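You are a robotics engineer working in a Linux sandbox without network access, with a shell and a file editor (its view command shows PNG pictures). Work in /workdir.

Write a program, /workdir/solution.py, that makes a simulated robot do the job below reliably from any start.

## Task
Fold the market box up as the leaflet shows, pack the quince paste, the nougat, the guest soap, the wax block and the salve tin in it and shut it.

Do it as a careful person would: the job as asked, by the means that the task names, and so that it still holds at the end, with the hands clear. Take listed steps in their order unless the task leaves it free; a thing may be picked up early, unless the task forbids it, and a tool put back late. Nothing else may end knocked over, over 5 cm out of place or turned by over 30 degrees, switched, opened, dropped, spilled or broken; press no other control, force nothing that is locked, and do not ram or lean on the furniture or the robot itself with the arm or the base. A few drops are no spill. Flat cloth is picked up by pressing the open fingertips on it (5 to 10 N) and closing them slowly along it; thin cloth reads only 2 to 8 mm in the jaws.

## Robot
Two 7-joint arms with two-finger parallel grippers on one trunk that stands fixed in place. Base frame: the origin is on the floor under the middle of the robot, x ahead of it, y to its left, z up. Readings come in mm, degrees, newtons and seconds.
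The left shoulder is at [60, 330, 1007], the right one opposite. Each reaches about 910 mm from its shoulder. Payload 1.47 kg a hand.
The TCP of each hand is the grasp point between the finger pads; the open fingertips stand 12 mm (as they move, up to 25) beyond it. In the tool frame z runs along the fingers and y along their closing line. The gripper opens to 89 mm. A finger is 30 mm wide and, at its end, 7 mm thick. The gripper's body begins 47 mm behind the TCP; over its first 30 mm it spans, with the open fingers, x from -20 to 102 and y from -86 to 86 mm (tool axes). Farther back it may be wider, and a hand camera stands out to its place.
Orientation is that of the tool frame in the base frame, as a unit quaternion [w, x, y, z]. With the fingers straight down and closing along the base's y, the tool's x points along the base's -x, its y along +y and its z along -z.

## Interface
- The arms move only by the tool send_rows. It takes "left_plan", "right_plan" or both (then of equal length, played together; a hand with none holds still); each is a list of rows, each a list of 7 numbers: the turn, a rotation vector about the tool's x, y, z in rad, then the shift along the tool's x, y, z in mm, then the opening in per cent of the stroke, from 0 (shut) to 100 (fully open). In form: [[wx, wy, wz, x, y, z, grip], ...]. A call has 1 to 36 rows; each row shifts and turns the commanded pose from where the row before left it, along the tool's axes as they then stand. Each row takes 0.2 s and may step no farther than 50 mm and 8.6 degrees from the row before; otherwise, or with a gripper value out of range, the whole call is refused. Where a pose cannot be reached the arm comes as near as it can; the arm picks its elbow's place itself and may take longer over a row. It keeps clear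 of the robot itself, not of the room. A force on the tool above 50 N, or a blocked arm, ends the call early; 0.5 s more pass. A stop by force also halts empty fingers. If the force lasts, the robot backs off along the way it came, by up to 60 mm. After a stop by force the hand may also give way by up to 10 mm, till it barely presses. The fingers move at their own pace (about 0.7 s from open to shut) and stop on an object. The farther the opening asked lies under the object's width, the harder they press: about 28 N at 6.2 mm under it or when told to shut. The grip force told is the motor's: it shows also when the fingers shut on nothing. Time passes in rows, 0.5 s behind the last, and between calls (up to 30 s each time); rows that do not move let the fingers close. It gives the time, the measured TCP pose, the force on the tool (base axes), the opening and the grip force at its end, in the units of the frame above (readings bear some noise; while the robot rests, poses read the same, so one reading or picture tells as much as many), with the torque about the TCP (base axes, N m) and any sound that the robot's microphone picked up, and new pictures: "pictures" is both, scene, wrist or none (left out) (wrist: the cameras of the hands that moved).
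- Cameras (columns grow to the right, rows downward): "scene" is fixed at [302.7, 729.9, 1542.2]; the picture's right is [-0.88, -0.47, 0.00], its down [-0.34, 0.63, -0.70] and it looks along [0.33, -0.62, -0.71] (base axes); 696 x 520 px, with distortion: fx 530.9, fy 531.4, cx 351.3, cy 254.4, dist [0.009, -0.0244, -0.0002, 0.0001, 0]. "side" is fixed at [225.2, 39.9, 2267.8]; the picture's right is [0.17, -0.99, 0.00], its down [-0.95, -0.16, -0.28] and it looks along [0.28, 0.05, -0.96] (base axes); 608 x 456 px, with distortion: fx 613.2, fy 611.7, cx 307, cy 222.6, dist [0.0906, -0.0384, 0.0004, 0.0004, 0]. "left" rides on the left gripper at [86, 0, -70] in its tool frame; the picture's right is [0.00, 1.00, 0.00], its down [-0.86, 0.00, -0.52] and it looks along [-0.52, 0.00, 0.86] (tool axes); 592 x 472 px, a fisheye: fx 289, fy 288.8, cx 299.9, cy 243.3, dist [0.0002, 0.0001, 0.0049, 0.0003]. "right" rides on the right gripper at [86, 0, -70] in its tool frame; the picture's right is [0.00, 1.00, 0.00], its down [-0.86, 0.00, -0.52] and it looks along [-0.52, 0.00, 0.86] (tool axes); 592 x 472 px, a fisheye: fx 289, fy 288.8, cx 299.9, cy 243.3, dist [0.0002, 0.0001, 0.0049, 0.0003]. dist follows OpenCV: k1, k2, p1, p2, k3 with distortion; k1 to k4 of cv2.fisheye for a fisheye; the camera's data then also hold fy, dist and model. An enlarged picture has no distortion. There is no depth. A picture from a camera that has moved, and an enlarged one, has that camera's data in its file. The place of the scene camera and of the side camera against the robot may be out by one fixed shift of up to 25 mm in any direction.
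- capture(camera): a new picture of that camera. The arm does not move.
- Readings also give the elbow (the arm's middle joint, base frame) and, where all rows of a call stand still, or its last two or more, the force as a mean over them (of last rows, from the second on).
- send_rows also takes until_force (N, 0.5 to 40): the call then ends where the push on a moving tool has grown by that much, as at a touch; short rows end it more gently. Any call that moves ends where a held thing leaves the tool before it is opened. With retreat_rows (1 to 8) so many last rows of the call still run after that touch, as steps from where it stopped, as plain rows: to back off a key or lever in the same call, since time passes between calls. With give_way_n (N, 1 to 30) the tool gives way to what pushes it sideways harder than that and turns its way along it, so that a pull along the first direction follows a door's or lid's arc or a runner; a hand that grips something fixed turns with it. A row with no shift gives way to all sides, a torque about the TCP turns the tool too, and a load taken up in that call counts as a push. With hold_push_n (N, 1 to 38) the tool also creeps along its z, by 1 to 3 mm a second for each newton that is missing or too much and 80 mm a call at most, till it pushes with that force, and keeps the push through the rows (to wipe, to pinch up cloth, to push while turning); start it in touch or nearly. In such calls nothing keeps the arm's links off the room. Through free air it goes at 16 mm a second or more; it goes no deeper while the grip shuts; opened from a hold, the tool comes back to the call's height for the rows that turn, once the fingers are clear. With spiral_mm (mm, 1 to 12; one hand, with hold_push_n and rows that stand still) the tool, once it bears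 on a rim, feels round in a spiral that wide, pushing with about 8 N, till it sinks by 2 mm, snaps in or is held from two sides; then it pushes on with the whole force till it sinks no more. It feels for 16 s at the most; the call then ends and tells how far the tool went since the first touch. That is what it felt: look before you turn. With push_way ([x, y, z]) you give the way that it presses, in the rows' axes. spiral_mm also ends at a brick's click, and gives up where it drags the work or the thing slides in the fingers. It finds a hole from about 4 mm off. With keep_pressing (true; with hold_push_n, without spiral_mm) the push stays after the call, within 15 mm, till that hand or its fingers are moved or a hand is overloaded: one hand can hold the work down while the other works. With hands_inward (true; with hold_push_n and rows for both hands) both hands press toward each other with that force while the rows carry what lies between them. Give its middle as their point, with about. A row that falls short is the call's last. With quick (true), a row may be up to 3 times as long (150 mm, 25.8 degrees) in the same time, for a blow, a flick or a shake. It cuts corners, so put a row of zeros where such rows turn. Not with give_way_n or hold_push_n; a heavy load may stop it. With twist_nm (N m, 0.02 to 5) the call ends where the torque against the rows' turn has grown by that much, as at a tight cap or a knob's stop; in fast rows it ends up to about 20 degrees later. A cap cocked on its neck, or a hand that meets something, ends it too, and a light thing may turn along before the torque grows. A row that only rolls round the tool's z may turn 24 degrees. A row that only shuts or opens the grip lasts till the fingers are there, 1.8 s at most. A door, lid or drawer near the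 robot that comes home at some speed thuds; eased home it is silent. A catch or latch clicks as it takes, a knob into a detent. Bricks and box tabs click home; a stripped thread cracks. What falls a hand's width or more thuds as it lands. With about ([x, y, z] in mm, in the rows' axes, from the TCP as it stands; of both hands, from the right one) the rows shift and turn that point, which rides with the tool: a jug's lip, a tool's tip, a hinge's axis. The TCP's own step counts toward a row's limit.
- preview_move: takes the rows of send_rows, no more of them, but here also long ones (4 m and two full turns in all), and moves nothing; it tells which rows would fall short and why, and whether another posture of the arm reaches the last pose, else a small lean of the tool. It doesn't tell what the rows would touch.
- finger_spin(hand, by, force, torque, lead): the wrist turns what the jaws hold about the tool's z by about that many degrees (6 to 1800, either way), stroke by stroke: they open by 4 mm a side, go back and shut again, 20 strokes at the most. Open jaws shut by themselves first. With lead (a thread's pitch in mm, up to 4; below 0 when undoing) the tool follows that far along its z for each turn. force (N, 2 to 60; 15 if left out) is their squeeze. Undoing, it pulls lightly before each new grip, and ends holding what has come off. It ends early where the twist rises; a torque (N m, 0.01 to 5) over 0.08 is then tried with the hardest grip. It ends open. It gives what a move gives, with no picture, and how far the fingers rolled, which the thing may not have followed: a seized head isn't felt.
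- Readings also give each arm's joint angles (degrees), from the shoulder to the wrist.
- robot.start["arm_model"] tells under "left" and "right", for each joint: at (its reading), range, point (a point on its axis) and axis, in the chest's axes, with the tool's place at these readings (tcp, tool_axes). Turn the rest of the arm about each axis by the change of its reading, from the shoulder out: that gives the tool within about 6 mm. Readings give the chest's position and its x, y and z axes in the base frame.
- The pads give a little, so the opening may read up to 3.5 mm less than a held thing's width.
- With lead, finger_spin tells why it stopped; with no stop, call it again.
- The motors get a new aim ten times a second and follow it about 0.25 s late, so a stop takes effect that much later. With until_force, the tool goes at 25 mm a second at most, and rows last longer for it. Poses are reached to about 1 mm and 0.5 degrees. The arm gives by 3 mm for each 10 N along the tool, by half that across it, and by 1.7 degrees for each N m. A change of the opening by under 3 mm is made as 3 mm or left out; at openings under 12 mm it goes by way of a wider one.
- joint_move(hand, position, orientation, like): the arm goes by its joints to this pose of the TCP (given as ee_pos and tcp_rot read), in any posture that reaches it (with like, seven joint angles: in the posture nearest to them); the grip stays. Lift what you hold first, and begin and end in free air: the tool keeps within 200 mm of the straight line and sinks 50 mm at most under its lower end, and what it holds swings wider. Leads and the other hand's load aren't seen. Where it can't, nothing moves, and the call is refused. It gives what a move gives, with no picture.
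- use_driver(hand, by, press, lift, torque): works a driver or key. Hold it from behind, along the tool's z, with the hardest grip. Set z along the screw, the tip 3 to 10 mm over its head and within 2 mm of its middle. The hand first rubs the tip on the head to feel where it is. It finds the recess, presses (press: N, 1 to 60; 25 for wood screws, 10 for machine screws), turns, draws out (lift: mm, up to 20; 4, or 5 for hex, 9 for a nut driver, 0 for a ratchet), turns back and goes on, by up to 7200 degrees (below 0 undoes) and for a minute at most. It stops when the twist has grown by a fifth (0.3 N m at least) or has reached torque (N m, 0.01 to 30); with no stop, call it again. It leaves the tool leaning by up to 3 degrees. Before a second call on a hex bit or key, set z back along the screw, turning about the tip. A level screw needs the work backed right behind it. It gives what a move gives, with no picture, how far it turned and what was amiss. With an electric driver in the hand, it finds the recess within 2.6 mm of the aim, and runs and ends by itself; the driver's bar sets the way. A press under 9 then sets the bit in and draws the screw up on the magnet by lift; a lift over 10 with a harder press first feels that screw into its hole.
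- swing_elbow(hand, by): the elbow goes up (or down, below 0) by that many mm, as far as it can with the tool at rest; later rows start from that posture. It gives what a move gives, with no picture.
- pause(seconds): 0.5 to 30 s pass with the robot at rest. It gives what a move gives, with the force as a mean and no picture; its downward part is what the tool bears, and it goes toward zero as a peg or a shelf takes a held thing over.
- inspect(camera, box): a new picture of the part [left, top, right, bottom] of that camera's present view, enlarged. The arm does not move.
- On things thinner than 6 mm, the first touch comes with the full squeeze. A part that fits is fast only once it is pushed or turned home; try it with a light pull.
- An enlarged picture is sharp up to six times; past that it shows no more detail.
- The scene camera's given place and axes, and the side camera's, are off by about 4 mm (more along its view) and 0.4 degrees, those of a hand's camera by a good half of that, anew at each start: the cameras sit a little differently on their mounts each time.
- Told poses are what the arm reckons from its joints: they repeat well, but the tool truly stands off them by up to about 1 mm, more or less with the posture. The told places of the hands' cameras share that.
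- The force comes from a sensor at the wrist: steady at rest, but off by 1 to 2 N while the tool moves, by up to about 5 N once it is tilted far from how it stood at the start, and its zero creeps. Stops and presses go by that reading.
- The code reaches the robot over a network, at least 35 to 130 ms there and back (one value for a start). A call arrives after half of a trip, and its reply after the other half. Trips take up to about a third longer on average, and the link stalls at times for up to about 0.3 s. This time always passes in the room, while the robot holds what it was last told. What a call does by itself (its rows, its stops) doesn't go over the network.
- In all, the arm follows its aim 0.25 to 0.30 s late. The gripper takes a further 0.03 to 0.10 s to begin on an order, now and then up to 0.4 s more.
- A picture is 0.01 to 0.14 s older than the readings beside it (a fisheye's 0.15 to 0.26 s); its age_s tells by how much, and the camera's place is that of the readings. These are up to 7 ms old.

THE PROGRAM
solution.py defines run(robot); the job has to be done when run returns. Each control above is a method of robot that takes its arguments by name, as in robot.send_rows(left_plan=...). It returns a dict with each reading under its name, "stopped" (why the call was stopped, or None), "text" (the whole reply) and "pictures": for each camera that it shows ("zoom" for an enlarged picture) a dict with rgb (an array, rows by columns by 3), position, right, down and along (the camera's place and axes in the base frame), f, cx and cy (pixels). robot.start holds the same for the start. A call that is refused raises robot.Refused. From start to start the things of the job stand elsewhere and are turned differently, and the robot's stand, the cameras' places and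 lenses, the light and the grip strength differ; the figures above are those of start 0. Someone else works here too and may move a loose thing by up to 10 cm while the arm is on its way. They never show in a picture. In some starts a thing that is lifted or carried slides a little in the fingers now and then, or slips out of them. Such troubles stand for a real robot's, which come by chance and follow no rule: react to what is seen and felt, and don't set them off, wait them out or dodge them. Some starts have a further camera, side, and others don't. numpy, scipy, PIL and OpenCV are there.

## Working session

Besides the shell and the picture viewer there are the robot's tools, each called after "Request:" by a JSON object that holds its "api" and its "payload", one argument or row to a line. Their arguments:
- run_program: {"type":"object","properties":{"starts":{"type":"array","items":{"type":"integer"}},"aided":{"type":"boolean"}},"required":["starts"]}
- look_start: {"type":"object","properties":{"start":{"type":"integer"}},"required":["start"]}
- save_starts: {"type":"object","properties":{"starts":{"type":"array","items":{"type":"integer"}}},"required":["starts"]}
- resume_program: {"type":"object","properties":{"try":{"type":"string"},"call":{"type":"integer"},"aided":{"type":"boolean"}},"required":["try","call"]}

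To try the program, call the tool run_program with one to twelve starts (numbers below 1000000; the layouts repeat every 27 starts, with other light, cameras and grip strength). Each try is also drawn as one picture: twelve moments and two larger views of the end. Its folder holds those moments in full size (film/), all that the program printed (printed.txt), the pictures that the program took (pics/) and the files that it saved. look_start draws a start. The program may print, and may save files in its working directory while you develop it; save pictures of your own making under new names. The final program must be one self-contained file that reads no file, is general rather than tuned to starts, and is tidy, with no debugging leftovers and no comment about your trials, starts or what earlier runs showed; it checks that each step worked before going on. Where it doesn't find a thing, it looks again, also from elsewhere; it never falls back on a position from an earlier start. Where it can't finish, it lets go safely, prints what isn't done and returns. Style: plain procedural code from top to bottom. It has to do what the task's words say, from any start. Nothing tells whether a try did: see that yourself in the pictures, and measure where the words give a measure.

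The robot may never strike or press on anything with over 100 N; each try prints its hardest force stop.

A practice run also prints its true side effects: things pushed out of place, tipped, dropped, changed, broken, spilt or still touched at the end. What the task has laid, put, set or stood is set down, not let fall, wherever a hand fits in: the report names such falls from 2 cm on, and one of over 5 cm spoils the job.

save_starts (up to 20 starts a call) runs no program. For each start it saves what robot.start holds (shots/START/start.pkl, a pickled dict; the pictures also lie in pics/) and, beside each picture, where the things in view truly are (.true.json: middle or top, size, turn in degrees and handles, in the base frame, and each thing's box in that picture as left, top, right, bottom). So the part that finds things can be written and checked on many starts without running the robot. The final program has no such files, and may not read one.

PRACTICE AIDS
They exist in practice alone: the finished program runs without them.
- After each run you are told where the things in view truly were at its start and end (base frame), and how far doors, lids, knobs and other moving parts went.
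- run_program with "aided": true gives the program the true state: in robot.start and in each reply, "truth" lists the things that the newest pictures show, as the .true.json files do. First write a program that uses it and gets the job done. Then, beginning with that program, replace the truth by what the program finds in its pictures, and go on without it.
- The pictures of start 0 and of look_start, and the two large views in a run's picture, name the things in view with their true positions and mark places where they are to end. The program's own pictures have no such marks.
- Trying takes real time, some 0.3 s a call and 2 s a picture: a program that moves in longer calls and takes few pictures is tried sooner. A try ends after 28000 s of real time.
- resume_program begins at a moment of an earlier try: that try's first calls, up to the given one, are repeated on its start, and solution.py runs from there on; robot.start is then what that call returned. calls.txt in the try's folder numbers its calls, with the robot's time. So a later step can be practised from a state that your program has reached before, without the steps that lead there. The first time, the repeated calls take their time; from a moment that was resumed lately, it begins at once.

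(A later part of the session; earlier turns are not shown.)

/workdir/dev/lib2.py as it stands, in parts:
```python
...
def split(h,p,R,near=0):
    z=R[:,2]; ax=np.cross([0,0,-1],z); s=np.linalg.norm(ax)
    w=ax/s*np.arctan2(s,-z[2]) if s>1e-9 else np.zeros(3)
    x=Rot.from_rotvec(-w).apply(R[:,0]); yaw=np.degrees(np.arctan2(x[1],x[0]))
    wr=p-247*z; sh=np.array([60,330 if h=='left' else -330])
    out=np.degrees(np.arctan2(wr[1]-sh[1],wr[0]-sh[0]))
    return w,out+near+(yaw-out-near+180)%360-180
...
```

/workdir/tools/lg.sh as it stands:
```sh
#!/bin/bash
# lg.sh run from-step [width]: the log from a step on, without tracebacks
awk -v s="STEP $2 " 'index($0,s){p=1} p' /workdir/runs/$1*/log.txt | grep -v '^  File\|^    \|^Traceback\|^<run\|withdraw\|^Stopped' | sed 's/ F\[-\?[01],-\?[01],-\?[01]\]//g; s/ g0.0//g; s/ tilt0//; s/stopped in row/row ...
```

```bash
cd /workdir && cat tools/dv.py; cat tools/mont.py; tools/lg.sh 040_start12 1 170 | grep -v 'survey_views\|take\|set_down\|shift_good\|see L' | head -70
```

```text
import sys,pickle,json,glob,time,numpy as np,cv2
for f in sorted(glob.glob('/workdir/src/[a-e]_*.py')): exec(compile(open(f).read(),f,'exec'))
def truth(s):
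    T={}
    for f in glob.glob(f'/workdir/shots/{s}/pics/*.true.json'):
        for t in json.load(open(f))['things']: T[t['name']]=t
    return T
def fresh():
    S.clear(); S.update({'table':740.,'table doubt':15,'mount':{h:np.zeros(6) for h in HANDS},'angles':{}})
def start(s):
    fresh(); st=pickle.load(open(f'/workdir/shots/{s}/start.pkl','rb')); S['reply']=st
    return [make_view(h,st) for h in HANDS],truth(s)
def draw(view,names=PANELS,k=2):
    im=cv2.resize(view['rgb'][:,:,::-1],None,fx=k,fy=k,interpolation=cv2.INTER_CUBIC)
    cs,_=cv2.findContours(cv2.resize(view['clear'],None,fx=k,fy=k),0,1); cv2.drawContours(im,cs,-1,(255,0,0),1)
    ch=model_edges(view,S['angles'],names)
    if ch:
        for u in project(view,place_edges(ch,S['angles'],S['box'],S['table'])[0]): cv2.circle(im,tuple(np.round(((u+.5)*k-.5)*8).astype(int)),8,(0,0,255),-1,16,3)
    return im
def looks(run):
    d=glob.glob('/workdir/runs/%s*'%run)[0]; LK=pickle.load(open(d+'/looks.pkl','rb'))
    pics={}
    for f in glob.glob(d+'/pics/*.json'):
        if 'true' in f or 'scene' in f or 'side' in f or 'zoom' in f: continue
        pics.setdefault(tuple(np.round(json.load(open(f))['position'],1)),[]).append(f[:-4]+'png')
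    for k in LK:
        k['files']=[]
        for h,n,c in k['cams']:
            fs=sorted(pics[tuple(np.round(c['position'],1))]); k['files'].append(fs[0])
            if len(fs)>1: pics[tuple(np.round(c['position'],1))]=fs[1:]
    return LK
def load(k):
    import copy
    S.clear(); S.update(copy.deepcopy(k['S'])); V=[]
    for (h,n,c),f in zip(k['cams'],k['files']):
        r=dict(S['reply'],pictures={h:dict(c,rgb=cv2.imread(f)[:,:,::-1].copy())}); V.append(make_view(h,r))
    return V,k['T']
def sheet(ims,cols,out='view/a.png'):
    ims=list(ims)
    while len(ims)%cols: ims.append(ims[0]*0)
    cv2.imwrite('/workdir/'+out,np.vstack([np.hstack(ims[i:i+cols]) for i in range(0,len(ims),cols)]))
def boxerr(T):
    b=T['market box']; e=rz(-b['yaw'])@vec(*(S['box'][:2]-b['centre'][:2]),0); return vec(e[0],e[1],wrap(S['box'][2]-b['yaw'])).round(1)
import sys,cv2,numpy as np
# usage: mont.py out cols width files...
out,cols,w=sys.argv[1],int(sys.argv[2]),int(sys.argv[3]); fs=sys.argv[4:]
ims=[]
for f in fs:
    im=cv2.imread(f); s=w/im.shape[1]
    im=cv2.resize(im,None,fx=s,fy=s,interpolation=cv2.INTER_AREA if s<1 else cv2.INTER_CUBIC)
    cv2.putText(im,f.split('/')[-1][:-4],(4,16),0,0.5,(0,255,255),1)
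    ims.append(im)
h=max(i.shape[0] for i in ims)
ims=[cv2.copyMakeBorder(i[:,:w],0,h-i.shape[0],0,max(0,w-i.shape[1]),0) for i in ims]
while len(ims)%cols: ims.append(np.zeros_like(ims[0]))
cv2.imwrite(out,np.vstack([np.hstack(ims[i:i+cols]) for i in range(0,len(ims),cols)]))
==== STEP 1 bring_blank after call 6  wall 28
#29 47s guide_blank L[135,136,26] R[-99,-154,29] 
   fit guide_blank L6 0.84 [651.0, 73.5, 31.3] z740.2 moved [-1.8, 1.2, 0.1] err(-2.0,0.6,0.3) 
#32 50s guide_blank L[137,139,8] R[-99,-153,5] 
#33 51s guide_blank L[136,138,-1] row 5 (left hand): touch
#34 52s guide_blank R[-99,-154,-1] row 4 (right hand): touch
#35 60s guide_blank L[142,41,1] F[3,1,6] R[-212,70,-9] 
#36 61s guide_blank L[139,35,2] F[1,2,5] R[-216,84,-9] 
#37 63s guide_blank L[138,32,67] R[-218,84,70] 
   fit guide_blank L7 0.77 [580.7, 114.1, -25.5] z739.8 moved [5.1, -3.2, 3.2] err(-0.7,-1.4,0.5) 
#40 66s guide_blank L[-136,138,27] R[100,-153,28] 
   fit guide_blank L8 0.80 [580.9, 115.1, -25.5] z739.8 moved [0.2, 1.0, -0.0] err(-1.0,-0.4,0.5) 
#43 69s guide_blank L[-136,138,7] R[98,-155,5] 
#44 70s guide_blank L[-135,138,0] row 5 (left hand): touch
#45 72s guide_blank R[99,-154,-1] row 4 (right hand): touch
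#46 79s guide_blank L[11,74,2] F[-3,2,8] R[-59,-276,-9] 
#47 82s guide_blank L[66,47,2] F[-3,2,8] R[-95,-273,-9] 
#48 83s guide_blank L[63,49,66] R[-95,-275,70] 
   fit guide_blank L9 0.38 [521.6, 2.9, -84.2] z739.7 moved [-3.4, 0.1, 5.6] err(-1.3,-22.4,-0.2) 
   fit find_blank L11 0.94 [546.2, 2.1, -83.9] z739.7 moved [-0.8, -0.5, 0.0] err(2.1,1.9,0.1) 
#57 95s guide_blank L[-134,140,31] F[1,1,2] R[99,-154,25] 
   fit guide_blank L12 0.73 [546.2, 4.7, -83.5] z739.7 moved [0.0, 2.6, 0.5] err(-0.5,2.2,0.5) 
#60 96s guide_blank L[-138,135,2] R[98,-153,7] 
#61 98s guide_blank L[-138,137,0] row 3 (left hand): touch
#62 100s guide_blank R[99,-153,-13] 
#63 104s guide_blank L[-111,128,1] F[0,2,5] R[74,-178,-8] 
#64 106s guide_blank L[-117,126,66] R[76,-179,71] 
   fit guide_blank L13 0.86 [536.9, 7.8, -86.4] z740.1 moved [11.9, 3.8, 3.5] err(0.3,1.9,0.6) 
#67 108s guide_blank L[-135,137,25] F[0,0,-2] R[99,-154,25] 
   fit guide_blank L14 0.80 [535.7, 7.3, -86.6] z740.1 moved [-1.2, -0.4, -0.1] err(0.7,0.7,0.4) 
#70 110s guide_blank L[-136,139,8] R[100,-154,8] 
#71 111s guide_blank L[-135,138,-1] row 5 (left hand): touch
#72 113s guide_blank R[99,-153,-13] 
#73 118s guide_blank L[-116,131,0] F[-2,1,4] R[86,-163,-8] 
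#74 119s guide_blank L[-119,130,69] R[89,-165,70] 
   fit guide_blank L15 0.86 [533.8, 9.0, -86.9] z739.8 moved [8.8, 4.3, 2.9] err(0.1,0.8,0.1) 
#77 121s guide_blank L[-136,141,31] R[98,-154,26] 
   fit guide_blank L16 0.87 [535.5, 8.9, -86.9] z739.8 moved [1.8, -0.1, 0.1] err(0.2,2.5,0.1) 
#80 123s guide_blank L[-137,135,2] R[99,-153,7] 
#81 124s guide_blank L[-136,137,0] row 3 (left hand): touch
#82 126s guide_blank R[99,-153,-13] 
#83 131s guide_blank L[-114,129,-1] F[-1,-2,5] R[90,-163,-8] 
#84 132s guide_blank L[-117,132,68] R[92,-165,69] 
   fit guide_blank L17 0.83 [533.7, 7.6, -87.1] z740.0 moved [8.7, 4.0, 2.7] err(-0.5,1.7,-0.1) 
#87 134s guide_blank L[-134,140,32] F[1,1,2] R[99,-153,27] 
   fit guide_blank L18 0.87 [534.6, 7.4, -87.1] z740.0 moved [0.9, -0.2, -0.0] err(-0.3,2.6,-0.1) 
#90 136s guide_blank L[-137,136,2] R[98,-153,7] 
#91 137s guide_blank L[-137,137,-1] row 3 (left hand): touch
#92 139s guide_blank R[99,-153,-13] 
#93 144s guide_blank L[-117,130,0] F[1,1,2] R[88,-162,-8] 
#94 145s guide_blank L[-120,131,68] R[91,-163,70] 
   fit guide_blank L19 0.85 [532.8, 9.7, -88.1] z739.8 moved [7.8, 5.6, 1.8] err(0.4,1.8,-0.1) 
#97 148s guide_blank L[-136,137,26] F[0,0,-2] R[99,-153,25] 
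   fit guide_blank L20 0.90 [533.1, 9.5, -88.1] z739.8 moved [0.3, -0.2, -0.1] err(0.6,2.1,-0.1) 
#100 149s guide_blank L[-136,138,7] R[99,-154,7] 
#101 151s guide_blank L[-136,139,0] row 5 (left hand): touch
#102 153s guide_blank R[99,-154,-13] 
#103 157s guide_blank L[-117,131,0] F[0,2,3] R[94,-158,-8] 
#104 159s guide_blank L[-120,130,68] R[95,-160,71] 
   fit guide_blank L21 0.83 [532.6, 9.6, -87.6] z739.9 moved [7.6, 5.6, 2.3] err(0.5,1.6,0.4) 
#107 161s guide_blank L[-134,140,31] F[0,0,2] R[99,-154,26] 
   fit guide_blank L22 0.89 [533.6, 9.7, -87.6] z739.9 moved [1.0, 0.1, 0.0] err(0.4,2.6,0.4) 
#110 163s guide_blank L[-138,136,4] R[99,-153,6] 
#111 164s guide_blank L[-137,137,0] row 3 (left hand): touch
#112 166s guide_blank R[99,-154,-13] 
#113 171s guide_blank L[-115,132,0] F[0,2,2] R[91,-159,-9] 
#114 172s guide_blank L[-120,130,67] R[93,-162,70] 
   fit guide_blank L23 0.84 [532.2, 10.1, -88.5] z739.9 moved [7.3, 5.4, 1.4] err(-0.1,1.2,0.5) 
#117 175s guide_blank L[-135,138,27] R[99,-154,26] 
   fit guide_blank L24 0.93 [532.9, 10.4, -88.5] z739.9 moved [0.7, 0.3, 0.0] err(-0.4,1.9,0.5) 
```

```bash
cd /workdir && cat > tools/crop.py <<'E'
import sys,cv2,numpy as np
# crop.py x0 y0 x1 y1 cols width files...
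x0,y0,x1,y1,cols,w=map(int,sys.argv[1:7]); ims=[]
for f in sys.argv[7:]:
    im=cv2.imread(f)[y0:y1,x0:x1]; im=cv2.resize(im,None,fx=w/im.shape[1],fy=w/im.shape[1],interpolation=cv2.INTER_CUBIC)
    cv2.putText(im,f.split('/')[-1][:-4],(4,16),0,0.5,(0,255,255),1); ims.append(im)
while len(ims)%cols: ims.append(ims[0]*0)
cv2.imwrite('/workdir/view/a.png',np.vstack([np.hstack(ims[i:i+cols]) for i in range(0,len(ims),cols)]))
E
P=runs/040_start0/pics; python3 tools/crop.py 330 190 640 430 2 620 $P/141_scene.png $P/150_scene.png $P/159_scene.png $P/164_scene.png
```

```text
(no output)
```

View /workdir/view/a.png

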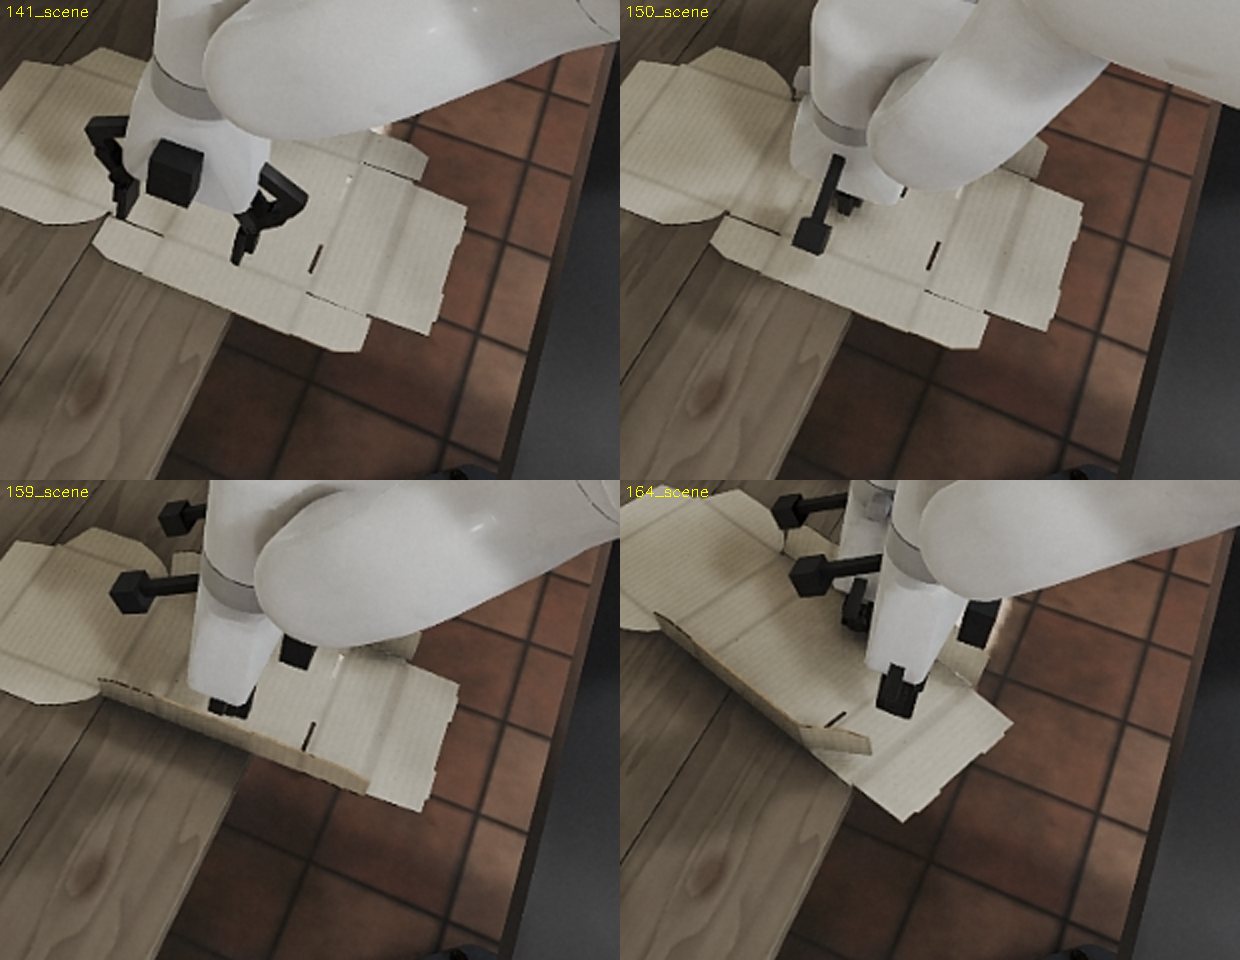

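```bash
cd /workdir && for r in runs/00[1-9]_* runs/01[0-2]_*; do echo "== $r"; grep -n "^def main" -A14 $r/solution.py 2>/dev/null | tail -14 | cut -c1-170 | head -0; head -c 700 $r/printed.txt; echo; done 2>/dev/null | cut -c1-200 | head -110
```

```text
== runs/003_start0
1.51 times; it has an f, cx and cy of its own
{'position': array([ 352.1,  151.2, 1103.3]), 'right': array([-0.0018,  1.    , -0.0013]), 'down': array([0.8554, 0.0021, 0.5181]), 'along': array([ 5.181e-01, -3.000e-04, -8.554e-01]), 'f': 436.9, 'c
['Refused', 'start']

== runs/004_start0
t: 0.8
left_ee_pos: [398.4, 151.7, 1031.6]
left_tcp_rot: [0.0, 0.07, 0.998, 0.0]
left_force: [0.1, 0.3, -0.2]
left_ft_torque: [-0.05, 0.02, -0.01]
left_finger_gap: 88.8
left_gripper_force: 0.0
left_joint angles: [41.4, -19.1, -11.7, 125.2, -4.0, 73.6, -156.6]
left_elbow: [30.9, 368.9, 1301.0]
right_ee_pos: [449.6, -669.8, 1021.4]
right_tcp_rot: [0.001, 0.001, 1.0, 0.0]
right_force: [0.3, 0.1, -0.2]
right_ft_torque: [-0.01, 0.03, -0.01]
right_finger_gap: 88.8
right_gripper_force: 0.2
right_joint angles: [-26.9, 7.7, -15.2, 99.0, 2.1, 73.5, 137.5]
right_elbow: [134.0, -383.1, 1290.9]
left joints allow a turn about the tool's z of: [20.0, -360.0]
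chest position: [-0.2, 0.0, 1007.0]
chest axes: 
== runs/005_start0
left t 2.2 cmd [ 350.  450. 1100.] err [0.2 0.5 0.2] [-0.2 -0.1 -0.1] F [0.0, -0.2, 0.2] gap 88.8 None
right t 9.8 cmd [ 520.  -50. 1150.] err [ 0.5 -0.2  0.2] [ 0.1 -0.   0.1] F [0.1, -0.2, -0.4] gap 88.8 None
right t 11.9 cmd [ 520.  -50. 1150.] err [-0.4 -0.5  0.5] [ 0.1  0.  -0. ] F [-0.1, -0.2, -0.2] gap 44.4 None
right t 14.0 cmd [ 520.  -50. 1150.] err [-0.5 -0.5  0.5] [ 0.1  0.  -0. ] F [-0.1, -0.1, -0.1] gap 0.0 None
right t 17.0 cmd [ 520.  -50. 1150.] err [-0.3 -0.9  1.1] [-0.2 -0.  -0.1] F [-0.4, -0.1, -0.1] gap 0.0 None
[-8.3, -0.3, 13.8, 118.7, 89.4, 82.0, -42.9]
left t 19.8 cmd [480. 330. 775.] err [ 0.4 -0.3  0.3] [0.  0.1 0.1] F [0.4, -0.3, 0.5] gap 88.8 None
left t 21.0 cmd
== runs/006_start0
#1  R tip [29.7,-19.2,100.5] F [0.1,0.3,-0.4] g0.0 
#2  L tip [-172.5,26.0,143.6] F [0.2,-0.2,0.3] g0.0 err [-24.2,3.5,84.0] 
    >> left hand out of reach, approached as far as the arm can: row 11 (row 11: joint 2, 7 at its end (1 is at the shoulder); short by 11.0 mm and 6.0 degrees)
#3  R tip [29.7,-19.7,16.8] F [0.0,0.1,0.3] g0.0 
#4  R tip [30.3,-19.7,8.0] F [0.0,0.1,0.9] g0.0 STOP
#5  R tip [30.2,-19.6,7.4] F [-1.3,-2.1,6.1] g0.0 err [-0.1,0.1,3.4] 
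#6  L tip [-172.4,24.2,142.1] F [0.1,-0.4,0.2] g0.0 err [-24.2,1.7,130.5] 
    >> left hand out of reach, approached as far as the arm can: row 1 (row 1: joint 2, 7 at its end (1 is at the shoulder); short by 19.0 mm and 7.0 degrees)
#7  L 
== runs/007_start0
#1  L tip [-150.2,20.4,100.4] F [-0.1,-0.4,0.3] g0.0 R tip [29.6,-19.9,100.6] F [0.1,0.2,-0.5] g0.0 
#2  R tip [29.8,-19.7,16.0] F [0.1,0.1,0.2] g0.0 
#3  R tip [29.8,-20.1,7.8] F [0.3,0.1,1.0] g0.0 STOP
#4  R tip [30.1,-19.6,7.2] F [-1.2,-2.3,7.4] g0.0 err [0.3,0.5,4.4] 
#5  L tip [-150.5,21.0,11.8] F [0.3,-0.2,0.7] g0.0 
#6  L tip [-151.0,20.5,3.1] F [0.1,-0.2,0.8] g0.0 STOP
    box [599.0, 13.0, 741.0] -31.0 tilt 0 {}
#8  L tip [-146.7,20.5,3.1] F [0.5,-0.1,0.9] g0.0 STOP
#9  L tip [-146.7,20.6,3.1] F [0.7,-0.3,0.5] g0.0 
#10  L tip [-146.7,20.6,3.1] F [0.4,-0.0,0.4] g0.0 
#11 a5 L tip [-146.1,20.4,7.3] F [0.2,-0.1,0.5] g0.0 
#12 a10 L tip [-145.7,20.4,11.7] F [0.2,0.0,0.5] g0.0 
    box 
== runs/008_start0
#1  L tip [-150.1,19.9,100.3] F [0.1,-0.2,0.1] g0.0 R tip [29.5,-19.8,100.7] F [0.0,0.0,-0.2] g0.0 
#2  R tip [29.0,-20.0,14.9] F [-0.1,0.1,-0.2] g0.0 
#3  R tip [29.4,-19.8,7.9] F [-0.0,-0.1,1.2] g0.0 STOP
#4  R tip [29.8,-19.4,7.1] F [-1.2,-2.0,7.2] g0.0 err [0.4,0.5,4.2] 
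#5  L tip [-150.6,19.6,12.5] F [0.2,0.0,0.2] g0.0 
#6  L tip [-150.7,19.4,-0.9] F [-0.2,-0.0,0.5] g0.0 STOP
#7  L tip [-149.2,19.7,-0.9] F [0.2,0.1,0.3] g0.0 
#8  L tip [-148.5,19.0,-0.9] F [0.1,0.2,0.2] g0.0 
#9  L tip [-147.1,19.6,-0.6] F [-0.1,0.1,0.2] g0.0 
#10  L tip [-147.1,19.6,-0.6] F [0.3,0.2,0.1] g0.0 
#11  L tip [-145.8,19.9,-0.8] F [0.2,0.1,0.1] g0.0 
#12  L tip [-145.0,19.6,-0.7] F [0.1,-0.2,-0.2] g0.0 
#13 
== runs/009_start0
#1  L tip [-123.2,20.9,101.3] F [-0.1,-0.4,0.0] g39.6 R tip [40.2,-29.7,100.7] F [0.1,-0.0,-0.6] g0.0 
#2  R tip [40.2,-29.0,15.8] F [0.1,-0.3,-0.4] g0.0 
#3  R tip [40.2,-29.6,8.2] F [-0.0,0.2,0.9] g0.0 STOP
#4  R tip [40.8,-26.9,7.2] F [-0.2,-4.8,11.0] g0.0 err [0.5,2.7,-1.0] 
#5  L tip [-123.7,20.4,13.0] F [0.3,-0.4,0.2] g39.6 
#6  L tip [-124.0,19.6,1.0] F [-0.1,-0.1,0.1] g39.6 STOP
#7  L tip [-123.7,19.9,1.0] F [-0.3,-1.3,2.0] g40.0 
#8  L tip [-122.9,20.0,0.6] F [-1.5,-1.0,3.0] g40.0 
#9  L tip [-122.9,20.0,0.6] F [-1.2,-1.1,3.0] g40.0 
#10  L tip [-121.4,20.6,0.8] F [-1.9,-0.5,3.2] g40.0 
#11  L tip [-120.4,20.4,0.7] F [-2.0,-0.2,3.5] g40.0 
#12  L tip [-119.5,20.1,0.7] F [-1.9,-0.1,3
== runs/010_start0
#1  L tip [-123.3,21.0,100.3] F [-0.1,-0.2,-0.1] g39.6 R tip [49.5,-29.8,100.4] F [0.2,-0.1,-0.4] g0.0 
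#2  R tip [49.7,-28.7,15.5] F [0.2,0.1,-0.4] g0.0 
#3  R tip [50.4,-29.8,8.1] F [0.3,0.1,0.8] g0.0 STOP
#4  R tip [51.1,-24.0,6.8] F [-1.7,-9.9,24.3] g0.0 err [0.5,5.8,-1.2] 
#5  L tip [-120.8,20.9,12.6] F [0.3,-0.1,-0.2] g39.6 
#6  L tip [-121.1,20.2,0.7] F [-0.3,-0.1,0.1] g39.6 STOP
#7  L tip [-120.8,20.6,0.5] F [-0.1,-0.8,1.5] g39.6 
#8  L tip [-118.9,20.7,0.5] F [-0.9,-0.2,2.0] g39.6 
#9  L tip [-117.1,20.5,0.5] F [-0.8,0.7,2.1] g39.6 
#10  L tip [-115.5,20.2,0.5] F [-2.1,0.5,2.7] g40.0 
#11  L tip [-115.1,20.2,0.5] F [-4.2,-0.1,4.1] g40.5 
#12  L tip [-114.8,20.5,0.2] F [-6.8,0.0,4.3]
== runs/011_start0
/workdir/runs/011_start0 True
    box [604.0, 17.0, 741.0] -32.0 tilt 0 {'ls': 39}
#2  L tip [-143.0,11.6,21.7] F [0.3,-0.3,-0.1] g42.1 err [4.9,-2.1,0.0] 
    box [604.0, 17.0, 741.0] -32.0 tilt 0 {'ls': 15}
#4  L tip [-163.2,11.4,61.3] F [0.4,-0.0,-0.1] g0.0 err [4.6,-2.2,0.1] 
#5  L tip [-143.7,-2.3,8.1] F [-0.4,-1.0,-0.6] g0.0 err [5.9,-2.3,-0.1] 
#6  L tip [-133.8,0.6,6.0] F [-17.7,1.7,3.8] g0.0 err [-3.8,0.5,-2.0] 
#7 to 60 L tip [-106.2,0.8,34.6] F [-9.6,0.8,11.5] g0.0 err [4.2,0.7,6.8] 
Traceback (most recent call last):
```

```bash
cd /workdir && grep -il "drag" runs/0[0-2]*/solution.py dev/*.py | tr '\n' ' '; echo; grep -n -i "drag" -A12 dev/e[1-4].py | head -70; for r in $(grep -il "drag" runs/0[0-2]*/printed.txt); do echo == $r; grep -i -A1 drag $r | head -14 | cut -c1-170; done | head -60
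```

```text
runs/014_start0/solution.py runs/016_start0/solution.py runs/016_start1/solution.py runs/016_start7/solution.py dev/e2.py dev/e4.py 
dev/e2.py:1:def drag(edge,yc):
dev/e2.py-2-    boxtruth(); b=S['T']['market box']; c0=S['c'].copy(); a0=b['yaw']
dev/e2.py-3-    a1=-90 if abs(a0)<90 else (270 if a0>0 else -90)
dev/e2.py-4-    c1=np.array([edge+12,yc,740.])
dev/e2.py-5-    lid,base=('left','right') if abs(a0)<90 else ('right','left')
dev/e2.py-6-    pts={lid:np.array([0,215.,0]),base:np.array([0,35.,0])}
dev/e2.py-7-    Rs={'left':lean(120,25)@down(30),'right':lean(-120,25)@down(-30)}
dev/e2.py-8-    z=low(Rs['left'])+1.5
dev/e2.py-9-    def at(h,s,dz): return world(c0+(c1-c0)*s+rz(a0+(a1-a0)*s)@pts[h]+[0,0,z+dz],Rs[h])
dev/e2.py-10-    fly(left=at('left',0,60),right=at('right',0,60))
dev/e2.py-11-    go(left=at('left',0,6),right=at('right',0,6))
dev/e2.py-12-    dz={}
dev/e2.py-13-    for h in HANDS:
--
dev/e2.py:45:    drag(400,30)
dev/e2.py-46-    side_up(-1,(80,100,100,120))
dev/e2.py-47-    save(); print(time.time()-t0)
--
dev/e4.py:1:def drag(edge,yc,f=10,step=25,ang=6):
dev/e4.py-2-    boxtruth(); b=S['T']['market box']; c0=S['c'].copy(); a0=b['yaw']
dev/e4.py-3-    turn=(-90-a0+180)%360-180
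dev/e4.py-4-    P=vec(0,70,1.8); p0=W(P); p1=vec(edge+12,yc,740)+rz(-90)@P
dev/e4.py-5-    h='left' if p0[1]>0 else 'right'
dev/e4.py-6-    out=np.degrees(np.arctan2(p0[1]-(330 if h=='left' else -330),p0[0]-60))
dev/e4.py-7-    def at(s,dz=0): return world(p0+(p1-p0)*s+[0,0,dz],down(out+turn*(s-.5)),88.8)
dev/e4.py-8-    fly(**{h:at(0,60)})
dev/e4.py-9-    go(**{h:at(0,3)})
dev/e4.py-10-    go(**{h:here(h)},rest=3,hold_push_n=f)
dev/e4.py-11-    dz=pose(h)[0][2]-at(0)[0][2]
dev/e4.py-12-    go(**{h:at(1,dz)},step=step,ang=ang,hold_push_n=f)
dev/e4.py-13-    go(**{h:at(1,70)})
--
dev/e4.py:17:    drag(400,30)
dev/e4.py-18-    done()
```

```bash
cd /workdir && for r in runs/014_start0 runs/016_start0 runs/016_start1 runs/016_start7 runs/017_start0 runs/018_start0; do echo == $r; head -9 $r/printed.txt | cut -c1-170; done; sed -n 13,24p dev/e2.py; sed -n 1,140p dev/s2.py
```

```text
== runs/014_start0
#1  L tip [0.7,214.9,64.2] F [-0.4,-1.1,-0.2] g0.0 R tip [-0.3,35.0,64.7] F [0.1,0.1,-0.2] g0.0 
#2  L tip [0.5,215.2,9.6] F [-0.4,-1.1,-0.6] g0.0 R tip [-0.8,35.3,10.7] F [0.1,0.1,-0.2] g0.0 
#3  L tip [0.6,215.2,3.4] F [-0.1,-1.0,0.6] g0.0 STOP
#4  R tip [-0.5,35.5,4.3] F [0.3,-0.2,1.1] g0.0 STOP
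{'left': np.float64(-3.814082598527193), 'right': np.float64(-2.914082598527216)}
#5  L tip [15.6,30.1,2.9] F [0.4,1.8,4.7] g0.0 err [-0.6,0.6,2.5] R tip [-137.8,-63.1,3.8] F [1.4,0.7,4.0] g0.0 err [0.4,0.1,2.4] 
#6  L tip [15.4,29.4,74.0] F [-0.5,-1.0,-0.2] g0.0 R tip [-137.8,-63.1,75.3] F [0.2,-0.1,-0.1] g0.0 
    box [493.0, -27.0, 741.0] -54.0 tilt 0 {}
#8  L tip [-172.5,-51.7,61.8] F [0.1,-1.6,-0.7] g0.0 R tip [14.6,25.5,70.4] F [0.1,0.0,-0.5] g0.0 
== runs/016_start0
#1 3s  L [0.4,69.7,62.6] F[0.5,-0.2,0.6] g88.8 
#2 4s  L [0.4,70.9,4.6] F[0.3,0.2,0.5] g88.8 
#3 6s  L [1.2,70.7,1.4] F[-2.7,-0.3,9.5] g89.2 err[0.7,-0.3,-3.2] 
#4 8s  L [-104.7,-42.1,1.0] F[0.8,3.5,11.7] g89.9 err[3.4,3.0,-0.4] 
#5 9s  L [-113.5,-47.7,63.6] F[0.0,0.1,-0.3] g88.8 err[-5.2,-2.3,-8.2] 
    box [488.0, -12.0, 741.0] -50.0 tilt 0 
wall 26 sim 9
== runs/016_start1
#1 2s  L [-119.1,166.5,205.1] F[-0.2,-0.1,0.1] g88.7 err[-119.2,96.6,143.3] 
    >> left hand out of reach, approached as far as the arm can: row 4 (row 4: joint 7 at its end (1 is at the shoulder); short by 4.0 mm and 2.0 degrees)
#2 2s  L [-119.1,166.8,204.0] F[0.1,-0.1,-0.5] g88.7 err[-119.1,96.8,199.2] 
    >> left hand out of reach, approached as far as the arm can: row 1 (row 1: joint 7 at its end (1 is at the shoulder); short by 19.0 mm and 8.0 degrees)
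#3 4s  L [-120.1,168.2,195.0] F[0.5,0.0,-0.4] g88.7 err[-0.9,1.4,-9.0] 
    >> left hand out of reach, approached as far as the arm can: row 2 (row 2: joint 7 at its end (1 is at the shoulder); short by 0.0 mm and 0.0 degrees)
#4 4s  L [-120.1,168.1,195.2] F[0.3,0.1,-0.6] g88.7 err[-30.6,232.5,0.2] 
    >> left hand out of reach, approached as far as the arm can: row 1 (row 1: joint 7 at its end (1 is at the shoulder); short by 8.0 mm and 6.0 degrees)
#5 5s  L [-120.1,168.1,195.3] F[0.5,-0.2,-0.5] g88.7 err[-30.6,232.5,123.5] 
== runs/016_start7
#1 3s  L [-0.2,70.1,61.6] F[-0.2,0.2,-0.3] g88.7 
#2 4s  L [0.3,69.9,5.2] F[-0.1,0.2,0.5] g88.7 
#3 6s  L [1.1,69.2,1.9] F[-1.9,2.2,10.7] g89.1 err[0.8,-0.6,-3.3] 
#4 10s  L [-58.3,59.5,0.2] F[3.7,1.7,10.5] g90.8 err[3.5,0.2,-1.7] 
#5 11s  L [-65.4,59.4,63.5] F[0.1,0.2,-0.1] g88.7 STOP
    >> stopped in row 2 (left hand): the held thing left the tool; the commanded pose is now the measured one
    box [533.0, -39.0, 741.0] -5.0 tilt 0 
wall 33 sim 11
== runs/017_start0
#1 3s  L [-135.1,138.4,49.4] F[0.3,-0.2,0.0] g0.0 R [107.9,-144.2,50.3] F[-0.4,0.0,-0.4] g0.0 
#2 4s  L [-133.9,136.6,5.4] F[0.1,0.2,0.6] g0.0 R [109.9,-144.7,5.7] F[0.0,0.4,-0.2] g0.0 
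#3 5s  L [-134.1,137.6,-0.8] F[0.3,-0.1,0.3] g0.0 STOP
#4 6s  R [109.8,-145.3,-0.3] F[-0.0,-0.1,0.3] g0.0 STOP
#5 11s  L [-122.4,102.4,1.2] F[-1.1,2.6,7.6] g0.0 err[0.4,1.7,3.5] R [-239.9,-229.2,-0.2] F[0.3,-0.1,0.1] g0.0 
#6 12s  L [-124.4,104.2,65.9] F[0.1,0.2,0.0] g0.0 err[-0.7,-1.5,-4.1] R [-239.8,-233.5,70.6] F[0.1,0.2,-0.4] g0.0 
    box [423.0, 41.0, 741.0] -88.0 tilt 0 fw=-1
#8 14s  L [-176.3,-51.4,72.6] F[1.0,-0.8,0.1] g0.0 R [21.8,25.5,79.4] F[0.2,0.2,-0.4] g0.0 
#10 17s hold R [21.7,25.6,2.3] F[4.0,-5.3,17.8] g0.0 err[-0.5,0.8,-4.5] 
== runs/018_start0
#1 3s  L [-135.1,138.4,49.4] F[0.3,-0.2,0.0] g0.0 R [107.9,-144.2,50.3] F[-0.4,0.0,-0.4] g0.0 
#2 4s  L [-133.9,136.6,5.4] F[0.1,0.2,0.6] g0.0 R [109.9,-144.7,5.7] F[0.0,0.4,-0.2] g0.0 
#3 5s  L [-134.1,137.6,-0.8] F[0.3,-0.1,0.3] g0.0 STOP
#4 6s  R [109.8,-145.3,-0.3] F[-0.0,-0.1,0.3] g0.0 STOP
#5 11s  L [-130.0,97.7,1.3] F[-0.2,2.7,6.7] g0.0 err[1.3,2.1,3.6] R [-247.9,-234.0,0.0] F[0.5,-0.2,0.1] g0.0 err[-0.3,1.0,1.8] 
#6 12s  L [-133.1,98.7,66.2] F[-0.1,0.1,0.0] g0.0 err[-0.7,-1.8,-3.8] R [-249.4,-238.9,70.3] F[0.3,0.1,-0.6] g0.0 
    box [415.0, 42.0, 741.0] -88.0 tilt 0 fw=-1
#8 14s  L [-185.8,-52.1,71.9] F[1.2,-0.7,0.1] g0.0 R [25.2,25.5,79.3] F[0.3,0.1,-0.2] g0.0 
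#10 16s hold R [25.0,25.7,5.2] F[5.0,-5.7,19.6] g0.0 err[-0.5,-0.2,-3.6] 
    for h in HANDS:
        r=go(**{h:at(h,0,-8)},step=4,until_force=2); dz[h]=S['cmd'][h][0][2]-at(h,0,0)[0][2]-3
    print(dz)
    ss=np.linspace(0,1,21)
    r=go(left=[at('left',s,dz['left']) for s in ss],right=[at('right',s,dz['right']) for s in ss],rest=1)
    go(left=at('left',1,70),right=at('right',1,70))
    cap('side'); boxtruth()
def side_up(sg,tops):
    h,o=('left','right') if sg<0 else ('right','left')
    RH=lean(90+90*sg,25)@down(90)
    RP=lean(90-90*sg,35)@down(90+90*sg)
    def corner(x,z,y=-52): return tip([sg*x,y,z],RP,0,x=14)
def prism(E,u,R,side,depth=22,floor=2.5):
    n=unit(np.cross(R[:,2],u)); n*=np.sign(n@side); d=abs(R.T@n)
    P=E+depth*R[:,2]-n*(1+max(15.5*d[0]+6.5*d[1],8*d[0]+13.5*d[1]))
    return tip(P+R[:,2]*max(0,floor+low(R)-P[2])/R[2,2],R)
def seat():
    R=lean(-45,12)@down(0)
    go(right=[tip([40,-68,80],R,0),tip([30,-68,62],R,0)],rest=1)
    r=go(right=tip([30,-68,44],R,0),step=4,until_force=15,tag='seat')
    go(right=tip([50,-75,90],R,0))
def lid_edge(a,dx=0):
    R=lean(0,42)@down(180); u=vec(0,cosd(a),sind(a))
    return prism(vec(125+dx,70.7,0.9)+125*u,u,R,vec(0,-sind(a),cosd(a)),18)
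def back_up():
    Rp=down(-90)
    go(left=[here('left',(-3,0,8)),lift('left',65)])
    fly(left=tip([-86.3,0,65],Rp,30),right=[lift('right',120),tip([190,190,70],lean(0,42)@down(180))])
    go(left=tip([-86.3,0,24],Rp,30))
    go(left=tip([-86.3,0,24],Rp,0),rest=3,tag='pinch')
    go(left=tip([-86.3,0,64],Rp,0),tag='lift')
    look((0,100,30),220)
    go(right=[lid_edge(14,45),lid_edge(14)],step=30)
    go(left=tip([-86.3,0,23],Rp,0),tag='down',step=20)
    look((0,100,30),220)
    go(right=[lid_edge(a) for a in range(20,98,11)],step=30,tag='back')
    look((0,100,30),220)
    go(right=[lid_edge(a) for a in (80,65,50,35,20)],step=35)
    look((0,100,30),220)
def on_lid(a,sg,r=135):
    R=lean(90+90*sg,18)@down(90+90*sg); u=vec(0,cosd(a),sind(a)); n=vec(0,-sind(a),cosd(a))
    return touch(vec(-15*sg,70.7,0.9)+r*u+n,n,R)
def press_lid(h,sg,a0,r=135):
    go(**{h:[on_lid(a,sg,r) for a in np.linspace(a0,0,int(a0/8)+2)]},step=20,tag='lid down')
    go(**{h:here(h)},rest=3,hold_push_n=22,keep_pressing=True,push_way=downward(h),tag='hold')
def flap_fork(a,f,gap,x=54):
    v=vec(0,cosd(a+f),sind(a+f))
    return tip(vec(x,70.7+183*cosd(a),0.9+183*sind(a))+22*v,frame([-1,0,0],v),gap)
def flap_in():
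    go(right=here('right',(45,0,30)))
    go(right=flap_fork(30,0,50,150),tag='side on')
    print(S['r']['right_joint angles'])
    go(right=[flap_fork(30,0,50),flap_fork(34,0,20),flap_fork(38,0,5)],rest=2,tag='fork')
    look((0,150,60),220)
    go(right=[flap_fork(38,f,5) for f in range(8,100,8)],tag='twist')
    print(S['r']['right_joint angles'])
    look((0,150,60),220)
    go(right=[flap_fork(34,70,20),flap_fork(30,50,40),flap_fork(30,50,40,150)],tag='out')
    look((0,150,60),220)
def on_tray(a,sg):
    R=lean(90+90*sg,18)@down(90+90*sg); u=vec(0,-cosd(a),sind(a)); n=vec(0,sind(a),cosd(a))
    return touch(vec(-15*sg,70.7,0.9)+65*u+n,n,R)
def wing_in(sg):
    h,o=('left','right') if sg<0 else ('right','left')
    out=90-90*sg
    def R_(a): return lean(out,np.interp(a,[60,150],[40,8]))@down(np.interp(a,[50,120],[180-out,90]))
    def arc(a,r=33):
        u=vec(sg*cosd(a),0,sind(a)); n=vec(sg*sind(a),0,-cosd(a))
        return touch(vec(sg*82,195,1)+r*u+n,n,R_(a))
    if sg>0:
        go(left=here('left',gap=40),right=tip([165,185,45],R_(0)),rest=1)
        fly(left=[lift('left',110),on_lid(50,1)])
    else:
        go(left=[here('left',(0,0,40)),tip([-165,185,75],R_(0))])
        go(right=[lift('right',110),tip([15,30,110],on_tray(0,sg)[1].T@on_tray(0,sg)[1]@lean(0,18)@down(0))]+[on_tray(a,sg) for a in (40,30,20,10,2)],tag='tray')
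    go(**{h:[tip([sg*155,195,12],R_(0)),tip([sg*108,195,12],R_(0))]},tag='under')
    look((0,150,30),220)
    if sg<0: go(right=[here('right',(0,0,75)),on_lid(50,sg)])
    press_lid(o,sg,40)
    look((0,150,30),220)
    go(**{h:[arc(a) for a in range(50,171,12)]},step=30,tag='wing')
    go(**{h:here(h,(0,0,-20))},step=4,until_force=15,tag='flat')
    look((0,150,30),220)
    go(**{h:[arc(a) for a in (160,140,120,100)]+[tip([sg*110,195,80],R_(150))]})
    look((0,150,30),220)
```

```bash
cd /workdir && cat tools/t4.py; cat dev/s3.py | head -120; ls runs/037_start0 runs/036_start0; grep -h "moved\|someone\|Someone" runs/03[89]*/printed.txt runs/040*/printed.txt | head
```

```text
exec(open('/workdir/tools/dv.py').read())
D=pickle.load(open('view/surveys.pkl','rb')); ims=[]
for s in map(int,sys.argv[1:]):
    fresh(); S.update(D[s]); T=truth(s); S['table']=740.
    if s==7: continue
    S['goods']={n:vec(*T[n]['centre'][:2],T[n]['yaw']) for n in GOODS if n in T}
    t=time.time(); cost,c,p=plan_way(); t=time.time()-t
    d=in_the_way(c,np.array(list(S['goods'].values())))+[radius(n) for n in S['goods']]
    print(s,'%.1fs cost %.0f'%(t,cost),p,c[1:].round().astype(int).tolist(),[n[0] for n,x in zip(S['goods'],d) if x>0],'far',[n[0] for n in S['goods'] if not can_pack(n)])
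    im=np.dstack([(S['room']>0).astype(np.uint8)*90]*3)
    px=lambda P:np.round((np.asarray(P)[...,1::-1]-(-700,200))/4).astype(np.int32)
    for q,col in zip(c,[(255,255,255),(0,200,200),(0,150,255),(0,255,0)]):
        for u in px(placed(q,RIM)): cv2.circle(im,tuple(u),0,col)
    for n,g in S['goods'].items(): cv2.circle(im,tuple(px(g[:2])),int(radius(n)/4),(255,0,255))
    cv2.line(im,(0,int((edge_x(-700)-200)/4)),(375,int((edge_x(800)-200)/4)),(255,0,0),1)
    im=im[::-1,::-1][:,30:-20].copy(); cv2.putText(im,str(s),(3,15),0,.5,(0,255,255)); ims.append(im)
while len(ims)%5: ims.append(ims[0]*0)
cv2.imwrite('view/a.png',np.vstack([np.hstack(ims[i:i+5]) for i in range(0,len(ims),5)]))
def tray_down():
    go(left=[lift('left',120),tip([-200,100,120],down(90))])
    go(right=[lift('right',110),tip([15,30,110],lean(0,18)@down(0))]+[on_tray(a,-1) for a in (40,30,20,10,2)],tag='tray')
    go(right=here('right',(0,0,80)))
    look((0,100,30),220); boxtruth()
def carry(x,y,yaw):
    R=down(0); c0=S['c'].copy(); a0=np.degrees(np.arctan2(S['B'][1,0],S['B'][0,0]))
    fly(right=tip([0,-67.8,75],R,36),left=(vec(430,380,1000),down(0),0))
    go(right=tip([0,-67.8,24],R,36))
    go(right=tip([0,-67.8,24],R,0),rest=3,tag='pinch')
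    way=[]
    for s in np.linspace(0,1,9)[1:]:
        S['c']=c0+(vec(x,y,740)-c0)*s; S['B']=rz(a0+(yaw-a0)*s)
        way.append(tip([0,-67.8,24.5],R,0))
    go(right=way,tag='carry'); print(S['r']['right_joint angles'])
    go(right=tip([0,-67.8,24.5],R,30),rest=1)
    go(right=tip([0,-67.8,90],R,30))
    look((0,100,30),220)
def behind(y,z,l,gap=0):
    return finger(vec(0,y,z),(0,-1,1),lean(90,l)@down(0),gap)
def over(th,s,clear=0):
    up=vec(70.7,51.3)+s*vec(-cosd(th),sind(th))+2.5*vec(sind(th),cosd(th))
    d=vec(74.5+clear,25)-up
    return behind(*up,np.degrees(np.arctan2(-d[1],d[0])),np.linalg.norm(d)-6.6)
def flank(y,z,l):
    R=lean(-90,l)@down(-90)
    return tip(vec(0,y,z)+R[:,0]*15.5,R,40)
def both():
    r=look((0,0,50),200,'side')
    T=S['T']; print('     ',{n:(np.round(L(T[n]['pivot'])[1:]).tolist(),np.round(L(T[n]['centre'])[1:]).tolist()) for n in ('lid','lid flap') if n in T})
def shut():
    fly(right=[flank(-95,90,35)],left=[behind(290,150,60)])
    go(right=[flank(-85,40,35),flank(-72,40,35)],left=[behind(270,75,60),behind(210,62,60)],tag='under')
    def arc(th,s,l,gap): return behind(*(vec(70.7,51.3)+s*vec(-cosd(th),sind(th))+3*vec(sind(th),cosd(th))),l,gap)
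    go(left=[behind(70.7+160*cosd(a)+3,160*sind(a),np.interp(a,[30,88],[60,52])) for a in range(30,89,8)]+[behind(76,120,52),behind(72,80,52),arc(75,28,50,0),arc(65,28,48,0),arc(55,30,46,10)],tag='55')
    both()
    go(left=[arc(47,37,46,30),over(40,45,8),over(34,50,6),over(28,55,5)],tag='28')
    both()
    go(left=[over(22,60,5)],tag='22')
    both()
    go(right=[flank(-80,38,35)],tag='off')
    both()
    call('pause',seconds=2)
    both()
    go(right=[flank(-100,38,35),flank(-110,75,8)],tag='ready')
    both()
    go(left=[over(22,60,0)],right=[flank(-88,75,8),flank(-82,68,8),flank(-70,61,6),flank(-58,58,4)],step=10,tag='flap')
    both()
    go(left=[over(17,60),over(12,60),over(9,60)],right=[flank(-58,57,4),flank(-58,56,4),flank(-60,56,4)],step=5,tag='13')
    both()
    go(right=[flank(-75,58,10),flank(-110,80,20)])
    go(left=[over(4,60),over(0,60),over(-3,60)],step=5,tag='0')
    both()
    go(left=[here('left',(0,15,25)),here('left',(0,60,80))])
    both(); look((0,0,50),200)
GOODS={'quince paste':('right',36,90,180,(-39,-27)),'nougat':('right',34,90,180,(39,-28)),
       'wax block':('left',43,30,60,(-52,25)),'salve tin':('left',46,0,10,(52,26)),'guest soap':('right',56,0,180,(0,30))}
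def outward(h,p): return np.degrees(np.arctan2(p[1]-(330 if h=='left' else -330),p[0]-60))
def pack(name):
    h,w,off,sym,slot=GOODS[name]; t=S['T'][name]; p=vec(*t['centre'][:2],740)
    o=outward(h,p); a=t['yaw']+off+90; a=o+(a-o+sym/2)%sym-sym/2
    R=down(a); g=min(88,w+26)
    fly(**{h:[lift(h,110),world(p+[0,0,110],R,g)]}); cap(h)
    go(**{h:world(p+[0,0,7],R,g)})
    go(**{h:world(p+[0,0,7],R,w)},quiet=True)
    go(**{h:here(h,gap=0)},rest=2,tag='grip')
    z=pose(h)[0][2]-740
    by=np.degrees(np.arctan2(S['B'][1,0],S['B'][0,0])); o=outward(h,W([*slot,0]))
    Rp=down(o+(by-o+90)%180-90)
    def at(dz,g=0): return (W([*slot,z+1.8+dz]),Rp,g)
    fly(**{h:[here(h,(0,0,70)),at(68)]},fast=1,rest=2,tag='over'); cap(h)
    go(**{h:at(26)})
    go(**{h:at(-3)},step=5,until_force=3,tag='down')
    go(**{h:here(h,gap=w+5)},rest=1)
    go(**{h:here(h,(0,0,110))}); cap(h)
    t=S['T'][name]; print('   ',name,np.round(L(t['centre']),1),t['yaw'],t['tilt'])
def park(h): fly(**{h:[lift(h,150),(vec(430,330 if h=='left' else -330,1000),down(0),0)]})
runs/036_start0:
calls.txt
film
film.png
pics
printed.txt
solution.py
states.pkl

runs/037_start0:
calls.txt
film
film.png
pics
printed.txt
solution.py
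states.pkl
```

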